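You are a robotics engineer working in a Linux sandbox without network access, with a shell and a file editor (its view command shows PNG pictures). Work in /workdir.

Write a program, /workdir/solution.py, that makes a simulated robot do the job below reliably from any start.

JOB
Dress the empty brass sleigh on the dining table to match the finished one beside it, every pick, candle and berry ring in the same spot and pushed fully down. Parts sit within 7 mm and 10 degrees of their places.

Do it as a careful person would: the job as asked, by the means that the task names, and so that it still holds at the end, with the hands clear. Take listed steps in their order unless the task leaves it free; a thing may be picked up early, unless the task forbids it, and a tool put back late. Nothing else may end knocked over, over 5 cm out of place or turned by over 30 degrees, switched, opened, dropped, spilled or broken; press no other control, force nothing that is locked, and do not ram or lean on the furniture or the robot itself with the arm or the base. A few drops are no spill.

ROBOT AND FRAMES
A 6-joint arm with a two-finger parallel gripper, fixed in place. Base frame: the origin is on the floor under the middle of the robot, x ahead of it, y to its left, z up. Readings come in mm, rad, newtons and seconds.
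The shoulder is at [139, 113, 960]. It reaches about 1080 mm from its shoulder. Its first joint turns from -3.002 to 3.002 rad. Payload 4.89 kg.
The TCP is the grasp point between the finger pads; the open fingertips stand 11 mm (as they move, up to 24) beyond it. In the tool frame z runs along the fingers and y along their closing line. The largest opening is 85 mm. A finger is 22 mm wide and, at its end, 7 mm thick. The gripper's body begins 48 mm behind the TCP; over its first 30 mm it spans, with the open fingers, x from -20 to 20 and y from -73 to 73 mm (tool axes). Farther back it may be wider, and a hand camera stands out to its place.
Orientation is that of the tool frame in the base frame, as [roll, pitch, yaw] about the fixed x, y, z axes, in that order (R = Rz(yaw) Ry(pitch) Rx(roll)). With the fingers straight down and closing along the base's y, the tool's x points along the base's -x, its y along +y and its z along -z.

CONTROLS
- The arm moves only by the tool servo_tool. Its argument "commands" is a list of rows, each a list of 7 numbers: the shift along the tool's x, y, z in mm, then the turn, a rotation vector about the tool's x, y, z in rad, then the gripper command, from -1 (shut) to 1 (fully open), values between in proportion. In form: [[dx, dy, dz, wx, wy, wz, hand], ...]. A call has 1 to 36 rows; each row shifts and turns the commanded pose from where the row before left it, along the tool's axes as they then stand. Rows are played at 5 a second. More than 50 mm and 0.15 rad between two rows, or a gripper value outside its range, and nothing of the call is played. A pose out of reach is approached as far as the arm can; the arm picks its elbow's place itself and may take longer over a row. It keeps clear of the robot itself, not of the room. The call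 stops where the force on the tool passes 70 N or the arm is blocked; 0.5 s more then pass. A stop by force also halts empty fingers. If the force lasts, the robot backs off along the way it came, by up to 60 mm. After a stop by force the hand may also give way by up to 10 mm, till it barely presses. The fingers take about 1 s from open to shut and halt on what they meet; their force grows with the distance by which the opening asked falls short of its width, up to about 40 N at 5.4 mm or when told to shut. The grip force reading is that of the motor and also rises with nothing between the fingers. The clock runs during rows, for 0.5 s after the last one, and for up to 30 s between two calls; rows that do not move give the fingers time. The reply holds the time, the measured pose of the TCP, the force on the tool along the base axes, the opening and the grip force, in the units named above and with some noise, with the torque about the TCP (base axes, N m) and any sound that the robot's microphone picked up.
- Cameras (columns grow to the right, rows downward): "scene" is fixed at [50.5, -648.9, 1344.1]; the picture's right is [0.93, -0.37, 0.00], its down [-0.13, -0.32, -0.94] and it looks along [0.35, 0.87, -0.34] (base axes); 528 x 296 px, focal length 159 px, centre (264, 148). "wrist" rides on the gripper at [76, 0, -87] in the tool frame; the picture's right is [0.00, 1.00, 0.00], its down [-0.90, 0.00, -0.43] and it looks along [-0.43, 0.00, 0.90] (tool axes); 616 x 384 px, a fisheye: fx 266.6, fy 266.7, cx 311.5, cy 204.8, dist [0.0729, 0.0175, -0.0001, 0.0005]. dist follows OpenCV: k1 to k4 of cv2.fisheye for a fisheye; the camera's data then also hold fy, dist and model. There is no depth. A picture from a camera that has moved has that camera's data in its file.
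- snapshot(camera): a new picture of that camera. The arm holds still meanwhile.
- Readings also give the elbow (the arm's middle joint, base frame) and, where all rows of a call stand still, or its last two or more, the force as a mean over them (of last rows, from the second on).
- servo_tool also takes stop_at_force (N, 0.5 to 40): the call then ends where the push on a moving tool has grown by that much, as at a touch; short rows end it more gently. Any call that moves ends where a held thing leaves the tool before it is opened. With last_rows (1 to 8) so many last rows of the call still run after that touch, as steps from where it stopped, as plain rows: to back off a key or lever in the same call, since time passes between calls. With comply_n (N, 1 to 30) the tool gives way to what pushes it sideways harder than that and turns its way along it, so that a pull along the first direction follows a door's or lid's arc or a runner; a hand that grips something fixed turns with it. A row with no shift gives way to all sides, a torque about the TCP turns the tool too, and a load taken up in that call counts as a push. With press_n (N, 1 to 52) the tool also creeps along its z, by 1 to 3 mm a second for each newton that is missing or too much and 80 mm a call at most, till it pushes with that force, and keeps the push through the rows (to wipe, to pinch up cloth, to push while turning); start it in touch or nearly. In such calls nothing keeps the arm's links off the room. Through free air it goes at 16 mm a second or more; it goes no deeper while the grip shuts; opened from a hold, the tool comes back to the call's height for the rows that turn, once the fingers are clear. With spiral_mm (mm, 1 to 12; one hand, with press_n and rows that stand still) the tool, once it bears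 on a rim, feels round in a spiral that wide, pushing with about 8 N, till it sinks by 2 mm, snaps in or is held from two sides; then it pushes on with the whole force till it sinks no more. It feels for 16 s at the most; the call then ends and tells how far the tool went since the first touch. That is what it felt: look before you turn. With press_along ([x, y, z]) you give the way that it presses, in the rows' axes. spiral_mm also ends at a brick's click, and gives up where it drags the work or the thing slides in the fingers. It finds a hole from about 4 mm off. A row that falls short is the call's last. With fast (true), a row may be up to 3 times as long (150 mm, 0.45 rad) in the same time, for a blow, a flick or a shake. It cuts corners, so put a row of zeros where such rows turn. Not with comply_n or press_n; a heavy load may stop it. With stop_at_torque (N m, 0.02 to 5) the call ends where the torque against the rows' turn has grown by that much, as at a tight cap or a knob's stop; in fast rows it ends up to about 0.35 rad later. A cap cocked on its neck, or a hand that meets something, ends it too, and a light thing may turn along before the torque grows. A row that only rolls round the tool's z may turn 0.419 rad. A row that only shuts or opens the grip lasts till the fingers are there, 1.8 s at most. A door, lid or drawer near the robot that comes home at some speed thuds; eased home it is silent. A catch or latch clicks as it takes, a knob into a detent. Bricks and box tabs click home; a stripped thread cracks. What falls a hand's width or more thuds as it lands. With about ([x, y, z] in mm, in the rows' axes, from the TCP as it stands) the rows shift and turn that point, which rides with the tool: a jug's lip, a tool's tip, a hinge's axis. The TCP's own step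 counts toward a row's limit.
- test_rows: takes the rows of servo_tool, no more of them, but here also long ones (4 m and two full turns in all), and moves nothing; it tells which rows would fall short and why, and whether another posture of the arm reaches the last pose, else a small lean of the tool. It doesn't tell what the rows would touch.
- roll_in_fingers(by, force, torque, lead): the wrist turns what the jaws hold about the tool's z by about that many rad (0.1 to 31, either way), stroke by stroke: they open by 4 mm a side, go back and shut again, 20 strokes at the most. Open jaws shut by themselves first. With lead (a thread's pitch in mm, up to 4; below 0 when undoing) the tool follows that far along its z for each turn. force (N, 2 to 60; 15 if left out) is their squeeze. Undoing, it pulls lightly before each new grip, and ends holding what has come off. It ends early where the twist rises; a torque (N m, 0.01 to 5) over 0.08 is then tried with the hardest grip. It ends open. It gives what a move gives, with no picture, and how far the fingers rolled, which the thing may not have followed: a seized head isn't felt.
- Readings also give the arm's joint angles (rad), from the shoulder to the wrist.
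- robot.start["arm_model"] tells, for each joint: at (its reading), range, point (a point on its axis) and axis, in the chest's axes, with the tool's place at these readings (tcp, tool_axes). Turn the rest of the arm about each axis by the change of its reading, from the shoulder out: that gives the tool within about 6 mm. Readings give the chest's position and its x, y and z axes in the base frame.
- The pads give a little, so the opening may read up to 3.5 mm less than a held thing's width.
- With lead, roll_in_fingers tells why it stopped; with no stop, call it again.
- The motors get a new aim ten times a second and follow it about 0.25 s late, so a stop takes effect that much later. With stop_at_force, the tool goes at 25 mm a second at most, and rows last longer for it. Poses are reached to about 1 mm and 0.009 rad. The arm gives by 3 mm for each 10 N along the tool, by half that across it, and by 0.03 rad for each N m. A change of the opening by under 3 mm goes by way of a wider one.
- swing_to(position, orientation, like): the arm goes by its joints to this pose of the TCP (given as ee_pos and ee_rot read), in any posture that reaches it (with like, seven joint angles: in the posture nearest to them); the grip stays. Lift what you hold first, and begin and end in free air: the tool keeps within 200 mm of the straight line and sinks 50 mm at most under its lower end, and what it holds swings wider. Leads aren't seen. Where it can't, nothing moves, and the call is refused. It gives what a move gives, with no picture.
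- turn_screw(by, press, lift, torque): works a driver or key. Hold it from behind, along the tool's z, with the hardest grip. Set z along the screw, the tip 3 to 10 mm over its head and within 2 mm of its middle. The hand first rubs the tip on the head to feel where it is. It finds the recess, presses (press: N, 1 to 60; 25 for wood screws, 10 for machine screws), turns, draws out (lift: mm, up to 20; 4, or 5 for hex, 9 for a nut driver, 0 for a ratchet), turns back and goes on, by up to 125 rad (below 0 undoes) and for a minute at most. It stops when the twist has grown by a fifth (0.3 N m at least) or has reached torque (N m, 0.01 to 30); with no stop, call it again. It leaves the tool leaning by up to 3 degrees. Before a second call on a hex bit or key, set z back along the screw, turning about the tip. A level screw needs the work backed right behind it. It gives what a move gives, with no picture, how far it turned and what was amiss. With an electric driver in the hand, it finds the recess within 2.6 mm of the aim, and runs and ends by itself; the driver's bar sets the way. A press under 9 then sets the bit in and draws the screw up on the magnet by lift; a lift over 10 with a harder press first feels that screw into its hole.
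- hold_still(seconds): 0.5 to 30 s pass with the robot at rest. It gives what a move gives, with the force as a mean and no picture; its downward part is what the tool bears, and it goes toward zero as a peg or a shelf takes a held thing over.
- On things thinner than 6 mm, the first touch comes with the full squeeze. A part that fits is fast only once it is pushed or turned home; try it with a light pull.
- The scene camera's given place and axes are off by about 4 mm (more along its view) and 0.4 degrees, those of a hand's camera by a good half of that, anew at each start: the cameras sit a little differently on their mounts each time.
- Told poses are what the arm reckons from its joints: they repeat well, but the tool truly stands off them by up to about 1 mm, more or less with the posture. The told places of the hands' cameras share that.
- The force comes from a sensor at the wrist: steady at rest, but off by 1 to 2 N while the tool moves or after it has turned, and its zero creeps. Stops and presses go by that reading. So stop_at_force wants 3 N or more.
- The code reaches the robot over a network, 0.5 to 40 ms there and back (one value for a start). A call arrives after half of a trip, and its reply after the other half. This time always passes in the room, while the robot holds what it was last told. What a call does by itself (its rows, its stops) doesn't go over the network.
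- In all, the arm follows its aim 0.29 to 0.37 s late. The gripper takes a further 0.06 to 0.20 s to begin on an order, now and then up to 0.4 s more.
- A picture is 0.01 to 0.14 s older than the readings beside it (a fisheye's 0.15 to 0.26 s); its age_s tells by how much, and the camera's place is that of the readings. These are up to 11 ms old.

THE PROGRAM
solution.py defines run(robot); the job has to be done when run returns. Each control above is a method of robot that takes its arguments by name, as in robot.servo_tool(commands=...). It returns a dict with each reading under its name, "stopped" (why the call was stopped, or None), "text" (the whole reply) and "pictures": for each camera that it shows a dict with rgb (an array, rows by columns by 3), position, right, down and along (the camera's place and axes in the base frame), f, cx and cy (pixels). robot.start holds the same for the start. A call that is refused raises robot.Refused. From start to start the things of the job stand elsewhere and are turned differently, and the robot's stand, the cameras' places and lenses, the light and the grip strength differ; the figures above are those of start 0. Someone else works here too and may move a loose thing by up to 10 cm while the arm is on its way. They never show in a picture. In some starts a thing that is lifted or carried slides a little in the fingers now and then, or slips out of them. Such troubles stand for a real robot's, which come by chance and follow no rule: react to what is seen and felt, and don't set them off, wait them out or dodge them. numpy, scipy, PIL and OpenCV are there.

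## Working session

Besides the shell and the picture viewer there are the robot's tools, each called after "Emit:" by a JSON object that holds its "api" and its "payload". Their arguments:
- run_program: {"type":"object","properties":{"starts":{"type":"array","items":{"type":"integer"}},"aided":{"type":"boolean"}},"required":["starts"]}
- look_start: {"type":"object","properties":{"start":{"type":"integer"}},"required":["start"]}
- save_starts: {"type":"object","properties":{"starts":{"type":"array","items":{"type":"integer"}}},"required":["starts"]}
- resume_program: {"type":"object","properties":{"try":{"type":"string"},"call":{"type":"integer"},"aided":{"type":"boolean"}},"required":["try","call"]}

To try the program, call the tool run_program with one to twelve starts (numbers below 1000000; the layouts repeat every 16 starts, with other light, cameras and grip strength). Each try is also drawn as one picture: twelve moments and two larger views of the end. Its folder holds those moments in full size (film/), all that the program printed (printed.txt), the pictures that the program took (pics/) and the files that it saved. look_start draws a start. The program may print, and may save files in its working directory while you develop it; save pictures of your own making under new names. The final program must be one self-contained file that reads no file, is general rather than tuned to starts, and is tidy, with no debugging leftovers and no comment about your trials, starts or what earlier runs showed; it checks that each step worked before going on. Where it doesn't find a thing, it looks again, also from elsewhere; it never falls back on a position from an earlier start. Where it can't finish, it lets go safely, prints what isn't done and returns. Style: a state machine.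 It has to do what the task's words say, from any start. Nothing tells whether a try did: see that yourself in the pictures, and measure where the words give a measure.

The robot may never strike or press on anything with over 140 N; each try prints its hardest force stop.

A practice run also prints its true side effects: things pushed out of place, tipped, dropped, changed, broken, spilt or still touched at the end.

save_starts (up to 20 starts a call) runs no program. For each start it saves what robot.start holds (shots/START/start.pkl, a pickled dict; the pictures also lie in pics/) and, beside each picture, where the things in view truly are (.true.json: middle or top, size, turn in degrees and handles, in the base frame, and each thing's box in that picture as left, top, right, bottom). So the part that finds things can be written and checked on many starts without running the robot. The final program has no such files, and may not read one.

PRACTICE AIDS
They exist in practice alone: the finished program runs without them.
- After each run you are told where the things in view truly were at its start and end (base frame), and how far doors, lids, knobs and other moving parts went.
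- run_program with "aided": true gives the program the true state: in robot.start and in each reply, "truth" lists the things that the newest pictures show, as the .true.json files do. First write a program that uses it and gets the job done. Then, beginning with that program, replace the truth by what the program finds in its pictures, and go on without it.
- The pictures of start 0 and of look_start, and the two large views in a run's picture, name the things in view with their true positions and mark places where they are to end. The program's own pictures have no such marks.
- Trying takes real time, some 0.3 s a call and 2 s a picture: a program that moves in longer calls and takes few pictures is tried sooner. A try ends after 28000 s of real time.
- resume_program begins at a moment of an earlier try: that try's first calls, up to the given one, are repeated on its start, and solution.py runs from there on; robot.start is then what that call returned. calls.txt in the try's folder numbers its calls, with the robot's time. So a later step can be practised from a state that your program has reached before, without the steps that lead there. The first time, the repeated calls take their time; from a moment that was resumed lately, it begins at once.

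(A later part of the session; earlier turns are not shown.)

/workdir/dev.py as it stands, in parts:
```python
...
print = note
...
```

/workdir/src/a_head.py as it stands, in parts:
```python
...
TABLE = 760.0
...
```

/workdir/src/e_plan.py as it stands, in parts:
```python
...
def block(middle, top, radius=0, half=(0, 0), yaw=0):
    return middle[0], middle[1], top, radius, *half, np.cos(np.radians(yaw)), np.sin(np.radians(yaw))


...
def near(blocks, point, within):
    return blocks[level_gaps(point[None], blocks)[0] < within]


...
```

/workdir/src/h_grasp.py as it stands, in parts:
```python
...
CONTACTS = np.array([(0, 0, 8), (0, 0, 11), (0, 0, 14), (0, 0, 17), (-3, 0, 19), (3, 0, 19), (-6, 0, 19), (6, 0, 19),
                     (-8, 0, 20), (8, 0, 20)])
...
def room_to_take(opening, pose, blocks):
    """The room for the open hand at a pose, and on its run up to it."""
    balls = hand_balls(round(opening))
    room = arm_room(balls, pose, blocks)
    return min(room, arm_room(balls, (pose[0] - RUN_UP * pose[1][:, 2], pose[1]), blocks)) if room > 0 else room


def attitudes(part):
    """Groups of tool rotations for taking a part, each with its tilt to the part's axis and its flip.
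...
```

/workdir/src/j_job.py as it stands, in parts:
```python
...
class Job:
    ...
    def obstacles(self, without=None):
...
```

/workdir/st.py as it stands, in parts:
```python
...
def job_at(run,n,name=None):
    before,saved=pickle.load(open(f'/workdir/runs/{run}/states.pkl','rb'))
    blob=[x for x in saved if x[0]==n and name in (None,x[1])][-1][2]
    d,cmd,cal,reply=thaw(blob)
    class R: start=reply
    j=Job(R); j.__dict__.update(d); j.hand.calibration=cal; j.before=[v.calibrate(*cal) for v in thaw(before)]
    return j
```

```bash
cd /workdir; sed -n 294,378p src/j_job.py
```

```text
    def survey(self):
        """Look over the table, and find both sleighs and the racks."""
        hand = self.hand
        self.attempts["survey"] += 1
        if self.attempts["survey"] > 5:
            raise Stuck("the sleighs and their parts cannot be made out")
        self.wander = np.random.uniform((-30, -40, 0), (10, 40, 20)) * (self.attempts["survey"] > 1)
        hand.grip(85)
        hand.move(at(hand.position, 1150))
        hand.move(np.array([600, -100, 1150]), attitude(0, 10))
        wide = self.look_round(np.zeros(3), WIDE_LOOKS)
        hand.calibrate(wide, table_colour(wide))
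        sleigh = face_right_way(wide, find_sleigh(wide))
        overhead = self.look_round(sleigh.origin, OVERHEAD_LOOKS)
        eyelets = {i: find_eyelet(overhead[1], hole, 6) for i, hole in enumerate(sleigh.place(HOLES, FOAM))}
        eyelets = {i: point for i, point in eyelets.items() if point is not None}
        if len(eyelets) < 8:
            return self.survey
        self.sleigh = fit_frame(HOLES[list(eyelets)], np.array(list(eyelets.values())), sleigh)
        self.racks, model = find_racks(wide, sleigh), find_model(wide[1:], sleigh)
        of_racks = self.look_round(self.racks[0][0].origin, BLOCK_LOOKS)
        of_racks += self.look_round(self.racks[1][0].origin, RAIL_LOOKS)
        of_model = self.look_round(model.origin, CLOSE_LOOKS)
        self.before = wide + overhead + of_racks + of_model
        hand.calibrate(self.before, table_colour(wide))
        if not (self.read_pattern(wide[1:] + of_model, model) and self.take_stock(wide[:2] + of_racks)):
            return self.survey
        self.add_rings(self.before, 0.25)
        self.stock = list(self.parts)
        return self.choose

    def add_rings(self, views, least):
        rings = find_rings(views[1:3] + views[-4:], [self.sleigh, self.model], least)
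        self.parts += [Part(RING, foot) for foot in rings[:self.lost(RING)]]

    def read_pattern(self, views, model):
        """Plan the work after the finished sleigh, far row first; True if all of it shows."""
        levels = {k: (k.seat, 857 if k is TAPER else FOAM) for k in ORDER if k not in (CUP, RING)}
        # Its end walls look like golden parts, so it may have been found one hole too far along.
        frames = [face_right_way(views, Frame(model.place((0, y), 0), model.yaw)) for y in (-48, 0, 48)]
        self.model, pattern = max(((frame, share_out(views[1:], frame.place(HOLES, 0), levels)) for frame in frames),
                                  key=lambda fit: sum(score for _, score in fit[1]))
        self.card = card_blocks(views, self.model)
        self.plan = [(kind, hole) for hole, (part, _) in enumerate(pattern)
                     for kind in ((CUP, TAPER, RING) if part.kind is TAPER else (part.kind,))]
        far_side = np.sign(turn(self.sleigh.yaw)[0, 0])
        self.plan.sort(key=lambda step: (-far_side * HOLES[step[1], 0], ORDER.index(step[0])))
        return min(score for _, score in pattern) > 0.22

    def take_stock(self, views):
        """See which part stands in which slot of the racks; True if all of them show."""
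        stock = share_out(views, np.concatenate([frame.place(slots, 0) for frame, slots in self.racks]),
                          {k: (RACK_FLOOR, RACK_TOP) for k in ORDER if k is not RING})
        self.parts = []
        for rack, found in enumerate((stock[:len(BLOCK)], stock[len(BLOCK):])):
            frame, slots = self.racks[rack]
            frame = fit_frame(slots, np.array([p.foot for p, _ in found]), frame)
            self.racks[rack] = frame, slots
            self.parts += [Part(p.kind, p.foot, RACK_TOP, frame.yaw, rack=rack) for p, _ in found]
        return min(score for _, score in stock) > 0.22

    def choose(self):
        """Take up the first step that is not done, not given up and has its support in place."""
        undone = self.undone()
        for kind, hole in undone:
            support = {TAPER: CUP, RING: TAPER}.get(kind)
            if self.attempts[kind, hole] < ATTEMPTS and (support, hole) not in undone:
                free = [p for p in self.parts if p.kind is kind and p.hole is None]
                self.attempts[kind, hole] += 1 if free else 3
                if not free:
                    return self.search
                # A fallen part may lie in the way, so it comes first, till it has proved hard to get.
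                hard = self.attempts[kind] > 3
                self.part, self.hole = min(free, key=lambda p: (p.fallen == hard, p.refusals, sum(p.foot[:2]))), hole
                return self.retrieve if self.part.fallen else self.locate
        return self.inspect

    def search(self):
        """Look over the whole table again for whatever has been moved or has fallen."""
        self.rise()
        views = [self.look_from(view.tcp, view.rotation) for view in self.before]
        of_racks = views[:2] + views[8:12]
        self.follow_sleigh(views[3:7])
        self.follow_racks(of_racks)
        self.card = card_blocks(views[1:3] + views[-3:], self.model)
```

```bash
cd /workdir; cat src/a_head.py src/c_hand.py src/e_plan.py; cat t92.py; cat xl.py
```

```text
"""Dress the empty brass sleigh so that it matches the finished one beside it.

Lengths are in mm and in the base frame, angles in degrees, forces in newtons.
"""
from collections import Counter
from contextlib import suppress
from copy import copy
from dataclasses import dataclass, field
from functools import lru_cache
from itertools import product

import cv2
import numpy as np
from scipy.ndimage import binary_fill_holes, gaussian_filter, label
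from scipy.optimize import least_squares, linear_sum_assignment, minimize
from scipy.spatial.transform import Rotation

UP = np.array([0.0, 0.0, 1.0])
SHOULDER = np.array([60.0, 0.0, 960.0])  # where the axes of the first two joints cross

# Heights of the table, the racks and the sleigh's foam.
TABLE = 760.0
RACK_FLOOR = 765.3
RACK_TOP = 788.0
FOAM = 823.0
HOLE_MOUTH = 821.7
HOLE_FLOOR = 798.0

# The holes in the sleigh's own frame: x across it, y toward its tall back.
HOLES = np.array(list(product((-28.0, 28.0), np.arange(-120.0, 121.0, 48.0))))
EYELET_RADIUS = 5.5
BORE_RADIUS = 3.0
STEM_RADIUS = 2.8


@dataclass(frozen=True)
class Kind:
    """A sort of part. Heights count from its foot, the lower end of its axis."""
    name: str
    count: int
    colour: str
    outline: tuple  # pairs of height and radius
    grip: float  # height at which the TCP holds it
    width: float  # opening that holds it there
    mouth: float = HOLE_MOUTH  # where its foot meets what takes it
    seat: float = HOLE_FLOOR  # where its foot is when it is fully down
    lag: float = 0.0  # how far beyond the TCP the fingers cross its axis
    facing: bool = False  # whether its turn shows
    coloured: tuple = None  # outline of what has its colour, if that is not all of its head

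    @property
    def hover(self):
        """A height for the TCP at which the fingers are clear of it."""
        return max(self.grip + 45, self.outline[-1][0] + 35)

    @property
    def hold(self):
        """The height at which the pads bear on it."""
        return min(self.grip - 10, self.outline[-1][0] - 5)

    @property
    def waist(self):
        """The middle of its widest stretch."""
        widest = max(r for _, r in self.outline)
        return np.mean([h for h, r in self.outline if r == widest])

    def tcp(self, foot, rotation):
        """Where the TCP holds it as it stands."""
        return foot + self.grip * UP - self.lag * at(rotation[:, 2], 0)

    def slices(self, step=4.0, seen=False):
        """Heights and radii of the whole part, or of what shows in its colour."""
        heights, radii = zip(*(seen and self.coloured or self.outline))
        levels = np.union1d(heights, np.arange(heights[0], heights[-1], step))
        radii = np.interp(levels, heights, radii)
        keep = radii > (3 if seen and self.colour != "gold" else 0)
        return levels[keep], radii[keep]


BALL = ((0, 3), (31, 3), (33, 6), (35, 10), (41, 15.6), (50, 18), (59, 15.6), (65, 10), (68, 3.5))
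CUP = Kind("candle cup", 2, "gold", ((0, 3), (24, 3), (25, 13.5), (49, 13.5)), 54, 27,
           coloured=((29, 13), (50, 13)))
TAPER = Kind("taper", 2, "blue", ((0, 9), (98, 9), (108, 3.1)), 85, 18, mouth=847, seat=827)
TAPER_END = Kind("taper's end", 0, "blue", ((3, 8.7), (24, 8.7)), 0, 0)
RING = Kind("berry ring", 2, "wreath", ((0, 18), (10, 18)), 26, 36, mouth=935, seat=847, lag=9)
SPIKE = Kind("berry spike", 2, "gold", ((0, 3), (55, 3), (56, 8.5), (140, 8.5)), 135, 18)
FIR = Kind("fir", 2, "grey", ((0, 3), (47, 3), (58, 18), (75, 20), (110, 20), (135, 14), (153, 8)), 116, 39,
           coloured=((48, 6), (60, 16), (75, 19), (105, 17), (130, 11), (135, 6), (153, 4)))
REINDEER = Kind("reindeer", 1, "gold", ((0, 3), (24, 3), (25, 15), (60, 18), (95, 17)), 72, 35, facing=True,
                coloured=((0, 3), (24, 3), (25, 14.5), (34, 14.5)))
REINDEER_BODY = Kind("reindeer's body", 0, "silver", ((0, 3), (24, 3), (25, 14), (64, 14)), 0, 0)
CONE = Kind("cone", 1, "brown", ((0, 3), (29, 3), (40, 14), (52, 17), (65, 14), (77, 6)), 62, 35, lag=10)
BLUE_BALL = Kind("blue ball", 1, "blue", BALL, 60, 36, lag=12)
GOLD_BALL = Kind("gold ball", 1, "gold", BALL, 60, 36, lag=12)
POINSETTIA = Kind("poinsettia", 2, "petal", ((0, 3), (48, 3), (52, 22.5), (64, 22.5)), 68, 45, lag=10,
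                  facing=True, coloured=((55, 18), (61, 18), (64, 8)))

# Within a row, what needs room for the fingers goes in before its neighbours.
ORDER = (CUP, TAPER, RING, SPIKE, FIR, REINDEER, CONE, BLUE_BALL, GOLD_BALL, POINSETTIA)

# The slots of the two racks in their own frames: x away from the robot, y to its left.
RAIL = np.array([(0, y) for y in np.linspace(167, -167, 6)])
BLOCK = np.array([(-75, 40), (-75, -40), (0, 75), (0, 0), (0, -75), (75, 75), (75, 0), (75, -75)], float)
RACK_HALVES = ((96, 96), (26, 188))  # half the length and width of the block and of the rail


@dataclass(eq=False)
class Part:
    kind: Kind
    foot: np.ndarray
    hidden: float = TABLE  # the height below which it does not show
    yaw: float = 0.0
    axis: np.ndarray = field(default_factory=UP.copy)
    rack: int = None  # set while it stands in a rack
    hole: int = None  # set once it is in the sleigh
    askew: float = 0.0  # how far it is turned there from facing as the sleigh does
    fallen: bool = False
    refusals: int = 0  # how often no way to it was found

    @property
    def head(self):
        return self.foot + self.kind.waist * self.axis


# ---------------------------------------------------------------- the arm

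class Hand:
    """The gripper and its camera, moved along straight lines in the base frame."""

    def __init__(self, robot):
        self.robot = robot
        self.reply = robot.start
        self.command = 1.0
        self.calibration = None

    @property
    def position(self):
        return np.array(self.reply["ee_pos"], float)

    @property
    def rotation(self):
        return Rotation.from_euler("xyz", self.reply["ee_rot"]).as_matrix()

    @property
    def pose(self):
        return self.position, self.rotation

    @property
    def opening(self):
        return self.reply["opening"]

    def play(self, steps, **options):
        """Run steps of shift and turn; True unless something stopped them."""
        rows = [[*map(float, step), self.command] for step in steps]
        for first in range(0, len(rows), 36):
            self.reply = self.robot.servo_tool(commands=rows[first:first + 36], **options)
            if self.reply["stopped"]:
                return False
        return True

    def move(self, position, rotation=None, pace=35.0, rest=0, **options):
        """Go to a pose at so many mm a row, then rest for some rows."""
        poses = path(self.pose, (position, self.rotation if rotation is None else rotation), pace, 0.12)
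        steps = [[*(now.T @ (there - here)), *Rotation.from_matrix(now.T @ then).as_rotvec()]
                 for (here, now), (there, then) in zip(poses, poses[1:])]
        return self.play(steps + [[0] * 6] * rest, **options)

    def grip(self, width):
        self.command = float(np.clip(width / 42.5 - 1, -1, 1))
        self.play([[0] * 6] * 3)

    def load(self):
        """The weight that the tool bears, as a mean over a short rest."""
        self.reply = self.robot.hold_still(seconds=0.8)
        return -self.reply["mean force"][2]

    def calibrate(self, views, wood):
        """Learn the camera's true place from views with open fingers."""
        self.calibration = camera_shift(views), wood
        for view in views:
            view.calibrate(*self.calibration)

    def look(self):
        view = View(self.robot.snapshot(camera="wrist")["pictures"]["wrist"], self.opening)
        return view.calibrate(*self.calibration) if self.calibration else view


# ---------------------------------------------------------------- keeping clear
# Obstacles are upright blocks with rounded corners. What moves is a set of
# balls (x, y, z, radius) in the tool frame.

def block(middle, top, radius=0, half=(0, 0), yaw=0):
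    return middle[0], middle[1], top, radius, *half, np.cos(np.radians(yaw)), np.sin(np.radians(yaw))


def part_blocks(kind, foot, axis=UP, spare=0):
    levels, radii = kind.slices()
    centres, lying = foot + levels[:, None] * axis, np.hypot(*axis[:2])
    shown = slice(radii.argmax() if lying < 0.1 and axis[2] > 0 else 0, None)
    return [block(centre, centre[2] + lying * r, r + spare) for centre, r in zip(centres[shown], radii[shown])]


def sleigh_blocks(frame):
    def rim(y):
        return 827 + (58 if y > 0 else 28) * max(0, (abs(y) - 90) / 88) ** 2

    def wall(y):
        return 825 + (rim(np.sign(y) * 178) - 825) * (abs(y) - 148) / 30

    pieces = [(0, 0, HOLE_MOUTH - 1, (56, 178))] + [(x, 0, rim(0), (0, 90)) for x in (-56, 56)]
    for end in (-1, 1):
        pieces += [(x, end * y, rim(end * y), (0, 1)) for x in (-56, 56) for y in np.linspace(98, 178, 9)]
        pieces += [(0, end * y, wall(end * y), (52, 1)) for y in (154, 162, 170, 178)]
    return [block(frame.place((x, y), 0), top, 4, half, frame.yaw) for x, y, top, half in pieces]


@lru_cache(256)
def hand_balls(width):
    """The outside of the fingers, the palm, the camera and the plug at an opening."""
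    y = width / 2
    z = np.sqrt(57.1 ** 2 - (y - 5.7) ** 2) - 77.5
    corners = np.array([(11, y, z + 45), (11, y + 7.5, z + 45), (11, y + 7.5, z + 37), (8, y + 13, z + 35),
                        (13.5, y + 31.5, z - 3), (19.5, y + 33, z - 12), (19.5, min(y + 40, 73), -75)])
    edge = np.concatenate([np.linspace(a, b, 2 + int(np.linalg.norm(b - a) / 9))
                           for a, b in zip(corners, corners[1:])])
    fingers = np.concatenate([edge * (sx, sy, 1) for sx in (-1, 0, 1) for sy in (-1, 1)])
    around = np.radians(np.arange(0, 360, 30))
    palm = [(rx * np.cos(a), ry * np.sin(a), depth) for a in around for rx, ry, depth in
            ((21, 42, -65), (26, 42, -85), (34, 41, -100), (39, 39, -112), (40, 40, -135), (45, 45, -160),
             (55, 55, -210))]
    camera = [(x, side, depth) for side in (-15, 0, 15) for x, depth in
              ((52, -103), (63, -89), (75, -82), (86, -75), (95, -86), (103, -98), (78, -118))]
    plug = list(product((-40, -57), (-19, 0, 19), (-79, -100, -120)))
    points = np.unique(np.concatenate([fingers, palm, camera, plug]), axis=0)
    return np.c_[points, np.zeros(len(points))]


def part_balls(kind, foot, axis):
    levels, radii = kind.slices(12)
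    return np.c_[foot + levels[:, None] * axis, radii]


def arm_balls(pose):
    """The wrist and the forearm's end."""
    return np.c_[(np.array(posture(*pose)[:2]) - pose[0]) @ pose[1], (55, 60)]


def level_gaps(points, blocks):
    """The level distance of every point from every block; negative inside."""
    x, y, _, radius, half_x, half_y, cos, sin = blocks.T
    dx, dy = points[:, :1] - x, points[:, 1:2] - y
    u, v = abs(dx * cos + dy * sin) - half_x, abs(dy * cos - dx * sin) - half_y
    return np.hypot(np.maximum(u, 0), np.maximum(v, 0)) + np.minimum(np.maximum(u, v), 0) - radius


def near(blocks, point, within):
    return blocks[level_gaps(point[None], blocks)[0] < within]


def gaps(balls, pose, blocks):
    """Level and vertical gaps between every ball and every block."""
    points = pose[0] + balls[:, :3] @ pose[1].T
    return level_gaps(points, blocks) - balls[:, 3:], points[:, 2:] - balls[:, 3:] - blocks[:, 2]


def clearance(balls, pose, blocks):
    level, vertical = gaps(balls, pose, blocks)
    outside = np.hypot(np.maximum(level, 0), np.maximum(vertical, 0))
    return np.min(outside + np.minimum(np.maximum(level, vertical), 0), initial=100)


def safe_height(balls, start, end, blocks, margin):
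    """The lowest TCP height for a level move between two poses."""
    height = TABLE
    for position, rotation in path(start, end, margin + 4, (margin + 4) / 120):
        for body, close in ((balls, near(blocks, position, 260)), (arm_balls((position, rotation)), blocks)):
            level, vertical = gaps(body, (at(position, 0), rotation), close)
            height = max(height, margin - np.min(vertical[level < margin], initial=0))
    return height


def route(balls, start, end, blocks, cruise=TABLE):
    """Poses that lead over all blocks: out of a tight place, across, and into the next."""
    def drawn_back(pose, by):
        return pose[0] - by * turn(bearing(pose[0]))[:, 0], pose[1]

    floor = min(start[0][2], end[0][2])
    for out, into in sorted(product((0, 70, 140), repeat=2), key=sum):
        stops = [start, drawn_back(start, out), drawn_back(end, into), end]
        poses = []
        for a, b, margin, lowest, used in zip(stops, stops[1:], (5, 14, 5), (floor, cruise, floor), (out, True, into)):
            if used:
                z = max(safe_height(balls, a, b, blocks, margin), floor, lowest)
                poses += [(at(a[0], z), a[1]), (at(b[0], z), b[1])]
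        if all(in_reach(*pose, spare=4) or np.linalg.norm(pose[0] - start[0]) < 3 for pose in poses):
            return poses + [end]
    return None


from st import *
import sys,time
for run,n in [a.split('@') for a in sys.argv[1:]]:
    j=job_at(run,int(n),'retrieve'); part=j.part
    table = block(j.racks[1][0].origin + (380, 0, 0), TABLE - 2.5, half=(500, 1000))
    t=time.time(); ways=grasps(part,np.vstack([near(j.obstacles(part), part.head, 330), table]),0); print(run,part.kind.name,part.head,part.axis,len(ways),round(time.time()-t))
    for w in ways[:3]:
        t=time.time(); held=j.held_at(w.pose); r=j.resting_pose(held,w.opening)
        print('  ',w.tilt,round(w.opening),w.contact,'z',w.pose[1][:,2],'y',w.pose[1][:,1],'->',r and (r[0],r[1]@held[1]),round(time.time()-t))
RESUME=['041_start100','041_start101','041_start102','041_start103','041_start105']; UNTIL=True; LIMIT=260
```

```bash
cd /workdir; cat st.py pl.py lg.sh mk.sh; ls runs | tail -12; for r in 042_start100 043_start102 044_start103 045_start101; do echo == $r; grep -n -E "retrieve|lay_down|search" runs/$r/log.txt | head -20; done
```

```text
from pl import *
import io
class _U(pickle.Unpickler):
    def persistent_load(s, k): return globals()[k]
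def thaw(b): return _U(io.BytesIO(b)).load()
def job_at(run,n,name=None):
    before,saved=pickle.load(open(f'/workdir/runs/{run}/states.pkl','rb'))
    blob=[x for x in saved if x[0]==n and name in (None,x[1])][-1][2]
    d,cmd,cal,reply=thaw(blob)
    class R: start=reply
    j=Job(R); j.__dict__.update(d); j.hand.calibration=cal; j.before=[v.calibrate(*cal) for v in thaw(before)]
    return j
from lib import *
from PIL import Image
def pics(run):
    out=[]
    T={int(l.split()[0]):float(l.split()[1]) for l in open(f'runs/{run}/calls.txt')}
    for f in sorted(glob.glob(f'runs/{run}/pics/*_wrist.json'),key=lambda f:int(os.path.basename(f).split('_')[0])):
        d=json.load(open(f)); d['n']=int(os.path.basename(f).split('_')[0]); d['file']=f[:-5]+'.png'; out.append(d)
    return out,T
def view(d,opening=40):
    d=dict(d); d['rgb']=np.array(Image.open(d['file']).convert('RGB')); return View(d,opening)
#!/bin/bash
# lg.sh RUN from-pattern nlines : compact log
awk -v p="$2" '$0~p{f=1} f{print}' runs/$1/log.txt | grep -v "^track\|  pic\|^\[{" | sed -e 's/stopped in row [0-9]*: the force on the tool changed.*/STOP/' -e "s/\['mean force.*\]'\]//" -e 's/ T \[[^]]*\]//' -e 's/\[-\?3\.1[0-9]*, /[/' | cut -c1-${4:-170} | head -$3
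#!/bin/bash
cat src/*.py "$@" > solution.py; python3 -c "import ast;ast.parse(open('solution.py').read())"
039_start204
040_start204
041_start100
041_start101
041_start102
041_start103
041_start104
041_start105
042_start100
043_start102
044_start103
045_start101
== 042_start100
3:STATE retrieve candle cup 7 tries 0 @ 102
5:grasps retrieve 2 [(None, 47), (None, 50)] [683.33, -187.79, 817.45] [0.0, 0.0, -1.0] [0.0, 1.0, 0.0] [-3, 0, 19]
10:  # 106 grip<retrieve t 153.1 [640.6, -550.7, 1100.3] [3.136, 0.256, 3.14] F [0.0, -0.4, 0.0] T [0.06, 0.01, 0.02] w 47.1 0.1  ['mean force: [0.0, -0.27, 0.02]']
11:  # 107 travel<retrieve t 155.0 [641.3, -551.8, 897.6] [3.136, 0.256, 3.14] F [0.2, -0.1, 0.4] T [0.0, 0.09, 0.02] w 47.1 0.1  
12:  # 108 travel<retrieve t 157.9 [682.9, -187.6, 896.9] [-3.133, 0.004, 3.14] F [-0.7, -1.3, 0.2] T [0.21, -0.06, 0.02] w 47.1 0.1  
13:  # 109 travel<retrieve t 160.5 [683.6, -187.8, 857.4] [3.14, 0.002, 3.14] F [-0.2, 0.7, 0.5] T [-0.06, -0.05, 0.0] w 47.1 0.0  ['mean force: [0.05, 0.85, 0.65]']
14:  # 110 retrieve<g t 163.4 [683.7, -187.9, 817.7] [3.14, 0.002, 3.14] F [0.6, 0.4, -0.2] T [-0.07, 0.09, 0.02] w 47.1 0.1  
16:  # 112 retrieve<g t 167.8 [683.5, -187.3, 857.2] [3.135, 0.0, 3.138] F [0.8, -0.1, 0.1] T [0.06, 0.12, 0.02] w 25.1 40.9  
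17:STATE lay_down candle cup 7 tries 0 @ 112
19:  # 113 travel<lay_down t 172.7 [683.5, -187.8, 914.5] [3.135, 0.0, 3.138] F [-0.2, -0.2, -0.2] T [0.01, -0.01, 0.03] w 24.8 40.4  
20:  # 114 travel<lay_down t 175.8 [641.0, -577.7, 914.4] [-2.187, 0.01, -2.098] F [-0.2, 0.9, -2.4] T [-0.23, -0.23, -0.09] w 24.8 40.9  
21:  # 115 travel<lay_down t 180.6 [640.6, -578.7, 821.9] [-2.187, 0.01, -2.098] F [-0.6, -0.4, 0.6] T [0.08, 0.04, 0.06] w 24.8 40.4  ['mean force: [-0.5, -0.61, 0.54]']
22:  # 116 lay_down<g t 182.7 [640.6, -578.4, 797.4] [-2.179, 0.011, -2.096] F [0.1, 0.5, 3.9] T [-0.11, -0.21, 0.02] w 24.8 40.6  
24:  # 118 let_go<lay_down t 186.5 [641.7, -578.4, 824.9] [-2.189, 0.011, -2.098] F [0.4, 0.1, -0.9] T [-0.03, -0.06, -0.05] w 41.2 0.1  
25:STATE search candle cup 7 tries 0 @ 118
30:  # 123 look_from<search t 199.1 [639.3, -50.8, 1081.2] [3.142, 0.265, -3.138] F [1.1, -0.3, 1.8] T [0.05, 0.22, 0.05] w 84.9 0.0  ['mean force: [0.92, 0.24, 1.62]']
31:  pic 0 look_from<search
32:  # 125 look_from<search t 201.8 [640.3, -301.0, 1080.3] [3.142, 0.264, -3.138] F [0.7, 0.5, 2.2] T [-0.05, 0.22, 0.02] w 84.9 0.0  ['mean force: [0.86, -0.06, 2.37]']
33:  pic 1 look_from<search
34:  # 127 look_from<search t 204.6 [639.8, -549.5, 1080.6] [3.142, 0.264, -3.138] F [1.2, 0.0, 1.9] T [0.03, 0.25, 0.03] w 84.9 0.0  ['mean force: [1.06, 0.24, 1.83]']
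== 043_start102
3:STATE retrieve candle cup 7 tries 0 @ 87
5:grasps retrieve 3 [(None, 57), (None, 61), (None, 50)] [723.2, -258.33, 784.56] [0.21, 0.0, -0.98] [0.0, 1.0, 0.0] [0, 0, 11]
12:  # 93 grip<retrieve t 130.7 [640.3, -550.2, 1099.8] [3.136, 0.262, 3.141] F [0.8, -0.1, -1.3] T [0.03, 0.06, 0.01] w 57.4 0.0  ['mean force: [0.94, -0.36, -1.07]']
13:  # 94 travel<retrieve t 132.6 [640.3, -551.2, 895.6] [3.135, 0.262, -3.142] F [0.6, 0.0, -0.9] T [0.02, 0.06, 0.0] w 57.4 0.1  
14:  # 95 travel<retrieve t 135.0 [713.9, -258.2, 895.9] [-3.133, 0.211, 3.141] F [1.4, -0.4, -1.6] T [0.07, 0.14, 0.02] w 57.4 0.1  
15:  # 96 travel<retrieve t 139.1 [715.2, -258.4, 823.7] [-3.138, 0.204, 3.141] F [-0.2, 0.4, 0.3] T [-0.05, -0.02, 0.0] w 57.4 0.0  ['mean force: [-0.09, 0.21, 0.29]']
16:  # 97 retrieve<g t 141.9 [724.1, -258.1, 784.6] [3.137, 0.207, 3.14] F [-0.8, -0.5, 0.2] T [0.07, -0.11, 0.02] w 57.4 0.0  
18:  # 99 retrieve<g t 146.1 [724.0, -258.0, 823.9] [3.137, 0.207, 3.14] F [-0.1, -0.5, -1.0] T [0.07, -0.03, 0.0] w 23.9 38.6  
19:STATE lay_down candle cup 7 tries 0 @ 99
21:  # 100 travel<lay_down t 151.5 [724.4, -258.0, 901.0] [3.137, 0.207, 3.14] F [-0.2, 0.4, -0.6] T [-0.06, -0.05, -0.02] w 23.9 39.1  
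22:  # 101 travel<lay_down t 154.9 [654.9, -564.9, 901.2] [2.911, 0.141, -1.541] F [1.6, 2.0, 0.2] T [-0.21, 0.3, 0.16] w 23.9 39.3  
23:  # 102 travel<lay_down t 159.5 [656.0, -563.5, 816.0] [2.918, 0.14, -1.541] F [0.1, -0.1, -0.3] T [0.02, -0.01, 0.0] w 23.9 38.6  ['mean force: [-0.14, -0.27, -0.22]']
24:  # 103 lay_down<g t 161.8 [656.0, -563.7, 787.2] [2.918, 0.14, -1.541] F [-0.1, 0.0, -0.5] T [0.01, -0.01, 0.01] w 23.9 38.8  
26:  # 105 let_go<lay_down t 165.0 [656.5, -563.9, 817.0] [2.918, 0.14, -1.541] F [0.3, 0.0, -0.4] T [-0.01, 0.05, 0.0] w 41.2 0.1  
27:STATE search candle cup 7 tries 0 @ 105
33:  # 111 look_from<search t 179.2 [640.9, -50.2, 1078.1] [-3.135, 0.264, 3.142] F [-2.4, -1.8, -0.9] T [0.16, -0.47, 0.0] w 85.2 0.1  ['mean force: [-2.03, -1.36, -0.67]']
34:  pic 0 look_from<search
35:  # 113 look_from<search t 181.9 [640.7, -300.3, 1080.9] [3.14, 0.263, -3.142] F [-1.9, -1.4, -0.8] T [0.12, -0.39, -0.02] w 85.2 0.0  ['mean force: [-1.99, -1.85, -0.37]']
36:  pic 1 look_from<search
37:  # 115 look_from<search t 184.6 [640.6, -550.0, 1081.2] [3.14, 0.269, 3.135] F [-1.8, -1.7, -0.7] T [0.15, -0.37, 0.0] w 85.2 0.1  ['mean force: [-1.98, -1.93, -0.5]']
== 044_start103
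3:STATE retrieve candle cup 10 tries 0 @ 172
5:grasps retrieve 3 [(None, 66), (None, 66), (None, 65)] [687.27, 16.86, 781.93] [0.0, 0.0, -1.0] [-0.5, 0.87, 0.0] [0, 0, 8]
12:  # 178 grip<retrieve t 233.9 [640.5, -549.3, 1100.1] [-3.14, 0.26, -3.14] F [0.1, 0.5, -0.3] T [-0.08, -0.01, -0.01] w 65.9 0.0  ['mean force: [-0.1, 0.62, -0.35]']
13:  # 179 travel<retrieve t 235.9 [640.9, -549.9, 873.1] [-3.14, 0.26, -3.14] F [-0.7, 2.1, -0.1] T [-0.3, -0.11, -0.05] w 65.9 0.0  
14:  # 180 travel<retrieve t 239.9 [687.6, 17.4, 871.6] [-3.136, -0.003, -2.622] F [0.5, 3.0, -0.5] T [-0.45, 0.08, 0.05] w 65.9 0.1  
15:  # 181 travel<retrieve t 242.9 [687.7, 17.0, 821.9] [3.142, 0.007, -2.621] F [0.1, -0.2, 0.2] T [0.05, 0.02, 0.0] w 65.9 0.0  ['mean force: [0.53, -0.3, -0.04]']
16:  # 182 retrieve<g t 245.7 [687.0, 16.5, 782.1] [-3.141, 0.005, -2.622] F [-0.2, 0.7, 0.8] T [-0.09, -0.01, -0.01] w 65.9 0.1  
18:  # 184 retrieve<g t 249.9 [686.7, 16.2, 821.5] [3.136, 0.005, -2.616] F [0.0, 0.9, -0.8] T [-0.13, 0.0, 0.0] w 50.9 29.1  
19:STATE lay_down candle cup 10 tries 0 @ 184
21:  # 185 travel<lay_down t 256.7 [686.9, 16.0, 898.9] [3.136, 0.005, -2.616] F [0.1, 0.1, -0.2] T [-0.03, 0.0, -0.01] w 50.9 29.1  
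22:  # 186 travel<lay_down t 260.9 [692.1, -559.3, 900.3] [-3.016, -0.031, 2.009] F [-1.0, 0.7, 0.2] T [-0.08, -0.27, -0.06] w 49.9 26.2  
23:  # 187 travel<lay_down t 265.7 [693.0, -560.3, 807.9] [-3.016, -0.03, 2.0] F [0.4, -0.1, -0.5] T [0.02, 0.05, 0.0] w 49.9 26.2  ['mean force: [0.67, -0.08, -0.48]']
24:  # 188 lay_down<g t 267.7 [692.7, -560.3, 785.1] [-3.021, -0.028, 2.0] F [-1.7, 1.2, 6.2] T [0.04, -0.19, 0.03] w 49.9 26.2  
26:  # 190 let_go<lay_down t 271.2 [693.1, -560.0, 811.1] [-3.011, -0.033, 2.0] F [0.0, 0.0, 0.0] T [0.0, 0.0, -0.01] w 65.6 0.0  
27:STATE search candle cup 10 tries 0 @ 190
32:  # 195 look_from<search t 283.1 [640.4, -50.4, 1082.0] [3.138, 0.264, -3.134] F [-0.1, -1.2, -0.2] T [0.16, 0.05, 0.07] w 85.1 0.1  ['mean force: [-0.07, -0.99, -0.25]']
33:  pic 0 look_from<search
34:  # 197 look_from<search t 285.7 [639.1, -299.8, 1079.2] [3.137, 0.264, 3.14] F [-0.2, -1.3, 0.4] T [0.17, 0.06, 0.07] w 85.1 0.0  ['mean force: [0.02, -1.83, -0.02]']
35:  pic 1 look_from<search
36:  # 199 look_from<search t 288.3 [639.8, -549.8, 1079.3] [3.14, 0.269, 3.135] F [-0.2, -1.4, -0.1] T [0.2, 0.04, 0.09] w 85.1 0.1  ['mean force: [-0.21, -1.87, 0.05]']
== 045_start101
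3:STATE retrieve candle cup 10 tries 0 @ 113
5:grasps retrieve 10 [(None, 58), (None, 41), (None, 50), (None, 41), (None, 41), (None, 41)] [759.84, -62.43, 782.04] [0.0, 0.0, -1.0] [-0.5, 0.87, 0.0] [0, 0, 8]
10:  # 117 grip<retrieve t 165.2 [641.0, -550.9, 1099.7] [3.136, 0.255, 3.138] F [-0.5, -0.7, 0.7] T [0.1, -0.06, 0.01] w 57.3 0.1  ['mean force: [-0.38, -0.63, 0.69]']
11:  # 118 travel<retrieve t 167.1 [641.6, -551.5, 893.3] [3.135, 0.255, 3.138] F [-0.7, -0.1, 1.0] T [0.01, -0.04, 0.01] w 57.3 0.1  
12:  # 119 travel<retrieve t 170.8 [758.5, -61.0, 892.0] [-3.138, -0.004, -2.618] F [0.0, -0.1, -0.7] T [0.01, 0.01, 0.05] w 57.3 0.0  
13:  # 120 travel<retrieve t 174.6 [758.9, -62.9, 822.1] [-3.14, 0.0, -2.618] F [0.3, 0.0, 0.2] T [0.02, 0.06, 0.0] w 57.3 0.1  ['mean force: [0.29, 0.09, 0.17]']
14:  # 121 retrieve<g t 177.7 [760.1, -62.7, 782.2] [-3.14, -0.002, -2.618] F [-0.3, 0.4, 0.1] T [-0.08, -0.05, 0.01] w 57.3 0.0  
16:  # 123 retrieve<g t 182.0 [759.9, -62.4, 822.0] [-3.14, 0.0, -2.618] F [0.2, 0.0, -1.4] T [0.01, 0.01, 0.0] w 32.0 22.8  
17:STATE lay_down candle cup 10 tries 0 @ 123
19:  # 124 travel<lay_down t 186.0 [759.9, -62.5, 886.5] [-3.142, 0.0, -2.618] F [0.2, 0.3, -1.6] T [-0.02, 0.05, 0.0] w 32.0 22.5  
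20:  # 125 travel<lay_down t 190.2 [782.7, -41.2, 887.6] [3.035, 0.059, -0.501] F [1.3, 2.0, -4.7] T [-0.4, 0.32, 0.11] w 32.0 22.6  
21:  # 126 travel<lay_down t 194.5 [782.2, -41.4, 810.0] [3.031, 0.068, -0.502] F [0.2, -0.1, -0.5] T [0.04, 0.05, 0.01] w 32.0 23.6  ['mean force: [0.15, -0.11, -0.33]']
22:  # 127 lay_down<g t 196.6 [782.5, -41.5, 785.8] [3.033, 0.067, -0.502] F [-0.7, -0.1, 5.2] T [0.07, 0.06, 0.03] w 32.0 22.8  
24:  # 129 let_go<lay_down t 200.3 [782.5, -41.2, 813.8] [3.032, 0.068, -0.503] F [0.6, 0.1, -0.1] T [-0.02, 0.1, -0.01] w 46.1 0.1  
25:STATE search candle cup 10 tries 0 @ 129
30:  # 134 look_from<search t 212.2 [641.2, -49.8, 1081.3] [3.136, 0.276, 3.138] F [-1.7, -2.8, 5.5] T [0.43, -0.15, 0.0] w 85.1 0.1  ['mean force: [-1.51, -2.9, 5.56]']
31:  pic 0 look_from<search
32:  # 136 look_from<search t 215.0 [641.4, -300.0, 1080.5] [-3.135, 0.258, -3.14] F [-1.5, -2.3, 5.3] T [0.4, -0.13, -0.03] w 85.1 0.1  ['mean force: [-1.54, -3.05, 5.54]']
33:  pic 1 look_from<search
34:  # 138 look_from<search t 217.7 [642.3, -549.3, 1079.8] [-3.137, 0.265, -3.14] F [-1.3, -2.3, 5.6] T [0.38, -0.09, -0.03] w 84.8 0.0  ['mean force: [-1.17, -3.1, 5.77]']
```

```bash
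cd /workdir; cat src/b_geo.py | sed -n 1,110p; cat dev.py x3.py
```

```text
# ---------------------------------------------------------------- geometry

def turn(yaw):
    """Rotation about the vertical."""
    return Rotation.from_euler("z", yaw, degrees=True).as_matrix()


def attitude(yaw, tilt):
    """Tool rotation with level pads whose fingers lean by tilt toward yaw."""
    lean = Rotation.from_euler("y", -tilt, degrees=True).as_matrix()
    return turn(yaw) @ lean @ np.diag([-1.0, 1.0, -1.0])


def bearing(vector):
    return np.degrees(np.arctan2(vector[1], vector[0]))


def at(point, z):
    return np.array([point[0], point[1], z], float)


def apart(a, b):
    """Level distance."""
    return np.linalg.norm(np.asarray(a)[..., :2] - np.asarray(b)[..., :2], axis=-1)


def posture(position, rotation):
    """For a tool pose: the wrist's middle, the forearm's end, and the angle of the last joint."""
    wrist = position - 242 * rotation[:, 2]
    out = wrist - SHOULDER
    swing = np.radians(bearing(out)) - np.arcsin(min(1, 134 / np.hypot(*out[:2])))
    side = np.array([-np.sin(swing), np.cos(swing), 0])
    link = np.cross(rotation[:, 2], side)
    return wrist, wrist - 100 * link / np.linalg.norm(link) - 134 * side, bearing(link @ rotation * (-1, 1, 0))


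def in_reach(position, rotation, spare=12.0):
    _, forearm, roll = posture(position, rotation)
    return np.linalg.norm(forearm - SHOULDER) < 817 - spare and abs(roll) < 172 - spare / 2


def path(start, end, pace, turn_pace):
    """Poses from one to another, so many mm and rad apart, that keep the last joint within its range."""
    old, new = start[1][:, 2], end[1][:, 2]
    normal = np.cross(old, new)
    lean = normal * np.arctan2(np.linalg.norm(normal), old @ new) / (np.linalg.norm(normal) + 1e-12)
    roll = bearing(end[1][:, 0] @ Rotation.from_rotvec(lean).as_matrix() @ start[1])
    roll += 360 * round((posture(*end)[2] - posture(*start)[2] - roll) / 360)
    way, swing = end[0] - start[0], np.hypot(np.linalg.norm(lean), np.radians(roll))
    return [(start[0] + share * way, Rotation.from_rotvec(share * lean).as_matrix() @ start[1] @ turn(share * roll))
            for share in np.linspace(0, 1, 2 + int(max(np.linalg.norm(way) / pace, swing / turn_pace)))]


def ramp(value, low, high):
    return np.clip((value - low) / (high - low), 0, 1)


def disc(size):
    return cv2.getStructuringElement(cv2.MORPH_ELLIPSE, (size, size))


def true_edge(mask, rgb):
    """The mask, grown to where the colour is halfway between that inside and that outside it."""
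    rgb = rgb.astype(np.float32)
    inside, outside = mask > 0.9, cv2.dilate(mask, np.ones((7, 7))) < 0.1
    fore, back = (cv2.blur(rgb * zone[..., None], (9, 9)) / (cv2.blur(np.float32(zone), (9, 9))[..., None] + 1e-6)
                  for zone in (inside, outside))
    share = ((rgb - back) * (fore - back)).sum(axis=-1) / (((fore - back) ** 2).sum(axis=-1) + 100)
    rim = ~inside & (cv2.dilate(np.uint8(inside), np.ones((5, 5))) > 0)
    return np.where(rim, np.clip(share, mask, 1), mask)


def colour_classes(rgb, wood):
    """How much each pixel looks like each material, from 0 to 1."""
    logs = np.log((cv2.GaussianBlur(rgb.astype(np.float32), (0, 0), 0.6) + 8) / (wood + 8)).astype(np.float32)
    light, red, blue = logs[..., 1], logs[..., 0] - logs[..., 1], logs[..., 2] - logs[..., 1]
    neutral = ramp(blue, 0.1, 0.2) * ramp(blue, 0.6, 0.45) * ramp(red, -0.03, -0.1)
    green = ramp(red, -0.1, -0.2) * ramp(blue, 0.18, 0.1) * ramp(light, 0.1, -0.05)
    berry = ramp(red, 0.2, 0.35) * ramp(blue, -0.25, -0.1)
    return {
        "gold": ramp(blue, -0.1, -0.25),
        "petal": ramp(blue, -0.15, -0.8) * ramp(red, 0.16, 0.08),
        "blue": true_edge(ramp(blue, 0.45, 0.65), rgb),
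        "brown": ramp(light, -0.7, -1.0) * ramp(red, -0.08, 0.0) * ramp(blue, -0.05, 0.05) * ramp(blue, 0.45, 0.3),
        "grey": neutral * ramp(light, 0.15, -0.1),
        "silver": neutral,
        "wreath": np.maximum(green, berry),
    }


class View:
    """A picture of the wrist camera and the means to measure in it."""

    MOUNT = np.array([75.85, 0.0, -87.6])
    AXES = np.array([[0, 1, 0], [-0.9032, 0, -0.4293], [-0.4293, 0, 0.9032]])

    def __init__(self, picture, opening):
        self.rgb = picture["rgb"]
        self.opening = opening
        self.axes = Rotation.from_matrix(
            [picture["right"], picture["down"], picture["along"]]).as_matrix()
        self.rotation = self.axes.T @ self.AXES
        self.tcp = picture["position"] - self.rotation @ self.MOUNT
        self.origin = np.array(picture["position"], float)
        self.focal = np.array([picture["f"], picture["fy"]])
        self.centre = np.array([picture["cx"], picture["cy"]])
        self.dist = picture["dist"]
        self.colours = None

    def calibrate(self, shift, wood):


# ======== development overlay
import pickle, sys, builtins
LOG = open('log.txt', 'w')
def note(*a): builtins.print(*[np.round(x, 2).tolist() if isinstance(x, np.ndarray) else round(x, 2) if isinstance(x, float) else x for x in a], file=LOG, flush=True)
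print = note
WATCH = ()
class Logged:
    SKIP = ('t','ee_pos','ee_rot','wrist_force','wrist_torque','opening','grip_force','joint angles','elbow','chest position','chest axes',"joints allow a turn about the tool's z of")
    def __init__(s, robot):
        s.robot = robot; s.start = robot.start; s.Refused = robot.Refused; s.shots = []; s.n = 0; s.truth = robot.start.get('truth'); s.last = robot.start
    def who(s):
        f = sys._getframe(2); names = []
        while f and f.f_code.co_name != 'run':
            if f.f_code.co_name not in ('play', 'move', 'look', '<listcomp>', 'call'): names.append(f.f_code.co_name)
            f = f.f_back
        return '<'.join(names[:2])
    def __getattr__(s, name):
        def call(**k):
            r = getattr(s.robot, name)(**k); s.n += 1
            if name == 'test_rows': note('  #', s.n, r['text']); return r
            extra = [l for l in r['text'].split('\n') if l.split(':')[0] not in s.SKIP]
            note('  #', s.n, s.who(), 't', r['t'], r['ee_pos'], r['ee_rot'], 'F', r['wrist_force'], 'T', r['wrist_torque'], 'w', r['opening'], r['grip_force'], r['stopped'] or '', extra or ''); s.last = r
            return r
        return call
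    def snapshot(s, camera):
        r = s.robot.snapshot(camera=camera); s.n += 1; d = dict(r['pictures'][camera]); s.truth = r.get('truth')
        d.update(tag=s.who(), truth=s.truth, opening=s.last['opening'], call=s.n); note('  pic', len(s.shots), d['tag'], *[(t['name'], np.round(t['centre'],1).tolist(), t.get('tilt'), t['yaw']) for t in s.truth or [] if WATCH and any(w in t['name'] for w in WATCH)]); s.shots.append(d)
        return r
    def things(s, name): return [t for t in s.truth if t['name'] == name]
    def save(s): pickle.dump(s.shots, open('shots.pkl', 'wb'))
def _wrap(name, fmt):
    f = globals()[name]
    def g(*a, **k):
        r = f(*a, **k); who = sys._getframe(1).f_code.co_name
        m = fmt(who, a, r)
        if m: note(name, who, *m)
        return r
    globals()[name] = g
_wrap('sight_part', lambda w, a, r: w in ('locate', 'verify', 'shows', 'take', 'see_foot', 'find_at_hole', '<dictcomp>XX') and (a[1].name, r[0], r[1], 'off', apart(r[1], a[2])))
_wrap('find_tip', lambda w, a, r: ('exp', a[1], 'hole', a[2], 'seen', r))
_wrap('fit_fallen', lambda w, a, r: (a[1].name, float(r[0]), 'head', r[1].head, 'axis', r[1].axis))
_wrap('grasps', lambda w, a, r: (len(r), [(g.tilt, round(g.opening)) for g in r[:6]], *((r[0].pose[0], r[0].pose[1][:, 2], r[0].pose[1][:, 1], r[0].contact) if r else ())))
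_wrap('resting_pose', lambda w, a, r: (None,) if r is None else (r[0], r[1][:, 2], 'axis', r[1] @ a[1][1]))
_wrap('find_rings', lambda w, a, r: (np.array(r),))
_wrap('petals_turn', lambda w, a, r: (float(r),))
_wrap('share_out', lambda w, a, r: ([(p.kind.name, round(s, 2)) for p, s in r],))
import io, inspect as _inspect
class _P(pickle.Pickler):
    def persistent_id(s, o):
        if isinstance(o, Kind) or (isinstance(o, type) and o.__name__ in ('Part', 'Frame', 'View', 'Grasp')): return next(k for k, v in globals().items() if v is o)
class _U(pickle.Unpickler):
    def persistent_load(s, k): return globals()[k]
def freeze(o): b = io.BytesIO(); _P(b).dump(o); return b.getvalue()
def thaw(b): return _U(io.BytesIO(b)).load()
STATES = []
class Dev(Job):
    COMMON = 'survey choose locate twist grasp carry align insert release verify inspect'.split()
def _state(name):
    def g(s, *a, **k):
        r = s.hand.robot
        if sys._getframe(1).f_code.co_name == 'run':
            d = {k: v for k, v in s.__dict__.items() if k not in ('hand', 'before', 'survey')}
            STATES.append((r.n, name, freeze((d, s.hand.command, s.hand.calibration, {k: v for k, v in s.hand.reply.items() if k not in ('pictures', 'truth')}))))
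        if name != 'choose': note('STATE', name, s.part and s.part.kind.name, s.hole, 'tries', s.tries, *(('tilt', s.tilt, 'lean', s.lean, 'held', s.held[0]) if s.held and name in ('insert', 'carry', 'release') else ()), '@', r.n)
        if name not in Dev.COMMON and s.events[-1:] != [e := name[:4] + (':' + s.part.kind.name[-5:] if s.part and name != 'search' else '')]: s.events.append(e)
        if name == 'insert' and s.tries: s.misses += 1
        if name == 'retrieve' and r.truth:
            T = {t['name'] + str(np.round(t['centre'], -1)): t for d in r.shots[-15:] for t in d['truth'] if np.linalg.norm(t['centre'] - s.part.head) < 60 and t.get('tilt', 0) > 5}
            note('TRUE', [(t['name'], t['centre'], t['tilt']) for t in T.values()], 'fit', s.part.foot + s.part.axis * s.part.kind.outline[-1][0] / 2, np.degrees(np.arccos(s.part.axis[2])))
        if r.n > s.limit or (RESUME and UNTIL and name == 'choose' and not any(p.fallen for p in s.parts) and not s.lost(s.goal[0]) and s.goal not in s.undone()): raise KeyboardInterrupt
        return getattr(Job, name)(s, *a, **k)
    setattr(Dev, name, g)
_names = list(Job.__dict__); _HELP = 'find_at_hole add_rings read_pattern take_stock see_foot make_room feel_foot set_down'.split()
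for _n in _names[_names.index('survey'):]:
    if callable(Job.__dict__[_n]) and _n not in _HELP: _state(_n)
RESUME = AT = UNTIL = None; LIMIT = 1100
def run(robot):
    r = Logged(robot); j = Dev(r); j.events = []; j.misses = 0
    if RESUME:
        def gap(x): q = thaw(x[2])[3]; return abs(q['t'] - robot.start['t']) + np.linalg.norm(np.subtract(q['ee_pos'], robot.start['ee_pos']))
        cands = []
        for run_ in ([RESUME] if isinstance(RESUME, str) else RESUME):
            before, saved = pickle.load(open(f'/workdir/runs/{run_}/states.pkl', 'rb'))
            x = [x for x in saved if x[0] == AT[0] and x[1] == AT[1]][0] if AT else min(saved, key=gap)
            cands.append((0 if AT else gap(x), run_, x))
        _, run_, (n, name, blob) = min(cands, key=lambda c: c[0]); before = pickle.load(open(f'/workdir/runs/{run_}/states.pkl', 'rb'))[0]; note('FROM', run_, _)
        d, j.hand.command, j.hand.calibration, j.hand.reply = thaw(blob); j.__dict__.update(d); r.n = n; r.last = j.hand.reply = robot.start if 'ee_pos' in robot.start else j.hand.reply; name = AT[2] if AT and AT[2:] else name
        j.before = [v.calibrate(*j.hand.calibration) for v in thaw(before)]; j.events = []; j.misses = 0
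        j.goal = j.part.kind, j.hole; j.survey = lambda: getattr(j, name); note('RESUMED', n, name)
    j.limit = r.n + LIMIT; j.setup() if hasattr(j, 'setup') else 0
    try: j.run(); builtins.print('done', [(k.name, h) for k, h in j.undone()], ' '.join(j.events), 'misses', j.misses, 't', r.last['t'])
    except (Exception, KeyboardInterrupt) as e:
        import traceback; note(traceback.format_exc()); builtins.print('FAILED', repr(e), j.part and j.part.kind.name, len(j.undone()), ' '.join(j.events))
    r.save()
    for v in j.before: v.colours = None
    pickle.dump((freeze(j.before), STATES), open('states.pkl', 'wb'))
```

```bash
cd /workdir; grep -n -E "^STATE (retrieve|lay_down)|^grasps|^fit_fallen|^resting" runs/043_start102/log.txt | cut -c1-220 | head -30; cat > t93.py <<'E'
from st import *
import sys,time
for run,n in [a.split('@') for a in sys.argv[1:]]:
    j=job_at(run,int(n),'retrieve'); part=j.part; kind=part.kind
    table = block(j.racks[1][0].origin + (380, 0, 0), TABLE - 2.5, half=(500, 1000))
    B=np.vstack([near(j.obstacles(part), part.head, 330), table])
    print(run,kind.name,part.foot,part.head,part.axis,kind.hold)
    for tilt,flip,rots in attitudes(part):
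        if tilt not in (35,45) or flip: continue
        for i,rot in enumerate(rots):
            rr=[room_to_take(kind.width+14,(part.foot+kind.hold*part.axis-rot@c,rot),B) for c in CONTACTS]
            if max(rr)>-8: print(tilt,i*15,np.round(rot[:,2],2),np.round(rr,1))
E
```

```text
3:STATE retrieve candle cup 7 tries 0 @ 87
5:grasps retrieve 3 [(None, 57), (None, 61), (None, 50)] [723.2, -258.33, 784.56] [0.21, 0.0, -0.98] [0.0, 1.0, 0.0] [0, 0, 11]
6:resting_pose resting_pose [654.88, -577.01, 788.55] [-0.23, 0.13, -0.97] axis [-0.85, 0.49, 0.17]
19:STATE lay_down candle cup 7 tries 0 @ 99
20:resting_pose resting_pose [654.63, -564.25, 789.59] [-0.23, 0.13, -0.97] axis [-0.85, 0.49, 0.17]
68:fit_fallen find_fallen candle cup 0.62 head [650.67, -576.79, 773.5] axis [-1.0, -0.02, 0.0]
69:STATE retrieve candle cup 7 tries 0 @ 140
71:grasps retrieve 14 [(None, 41), (None, 41), (None, 41), (None, 41), (None, 41), (None, 41)] [647.05, -576.86, 787.03] [0.26, 0.01, -0.97] [0.02, -1.0, 0.0] [0, 0, 14]
72:resting_pose resting_pose [647.2, -563.23, 789.33] [0.08, -0.04, -1.0] axis [-0.85, 0.49, 0.17]
85:STATE lay_down candle cup 7 tries 0 @ 152
86:resting_pose resting_pose [647.53, -563.71, 789.21] [0.08, -0.05, -1.0] axis [-0.85, 0.49, 0.17]
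133:fit_fallen find_fallen candle cup 0.62 head [645.03, -563.62, 773.51] axis [-0.86, 0.51, -0.0]
134:STATE retrieve candle cup 7 tries 0 @ 192
136:grasps retrieve 15 [(None, 41), (None, 41), (None, 41), (None, 41), (None, 41), (None, 41)] [645.03, -563.62, 784.51] [0.0, -0.0, -1.0] [0.51, 0.86, -0.0] [0, 0, 11]
137:resting_pose resting_pose [649.91, -564.8, 786.21] [-0.15, 0.09, -0.98] axis [-0.85, 0.49, 0.17]
150:STATE lay_down candle cup 7 tries 0 @ 204
151:resting_pose resting_pose [649.8, -565.04, 785.69] [-0.15, 0.09, -0.99] axis [-0.85, 0.49, 0.17]
198:fit_fallen find_fallen candle cup 0.58 head [645.43, -563.61, 773.51] axis [-0.86, 0.52, -0.0]
199:STATE retrieve candle cup 7 tries 0 @ 244
201:grasps retrieve 15 [(None, 41), (None, 41), (None, 41), (None, 41), (None, 41), (None, 41)] [645.42, -563.61, 784.51] [0.0, -0.0, -1.0] [-0.52, -0.86, 0.0] [0, 0, 11]
202:resting_pose resting_pose [649.91, -524.03, 786.21] [-0.15, -0.09, -0.98] axis [-0.85, -0.49, 0.17]
215:STATE lay_down candle cup 7 tries 0 @ 256
216:resting_pose resting_pose [649.44, -524.03, 786.27] [-0.15, -0.09, -0.98] axis [-0.85, -0.49, 0.17]
263:fit_fallen find_fallen candle cup 0.69 head [644.28, -527.8, 773.55] axis [-0.87, -0.5, 0.0]
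301:STATE retrieve candle cup 10 tries 0 @ 322
303:grasps retrieve 16 [(None, 41), (None, 41), (None, 41), (None, 41), (None, 41), (None, 41)] [644.32, -527.78, 784.55] [-0.0, -0.0, -1.0] [0.5, -0.87, 0.0] [0, 0, 11]
304:resting_pose resting_pose [649.91, -524.03, 786.21] [-0.15, -0.09, -0.98] axis [-0.85, -0.49, 0.17]
316:STATE lay_down candle cup 10 tries 0 @ 333
317:resting_pose resting_pose [650.16, -524.15, 786.03] [-0.15, -0.09, -0.98] axis [-0.85, -0.49, 0.17]
364:fit_fallen find_fallen candle cup 0.68 head [645.22, -527.45, 773.63] axis [-0.86, -0.51, 0.01]
```

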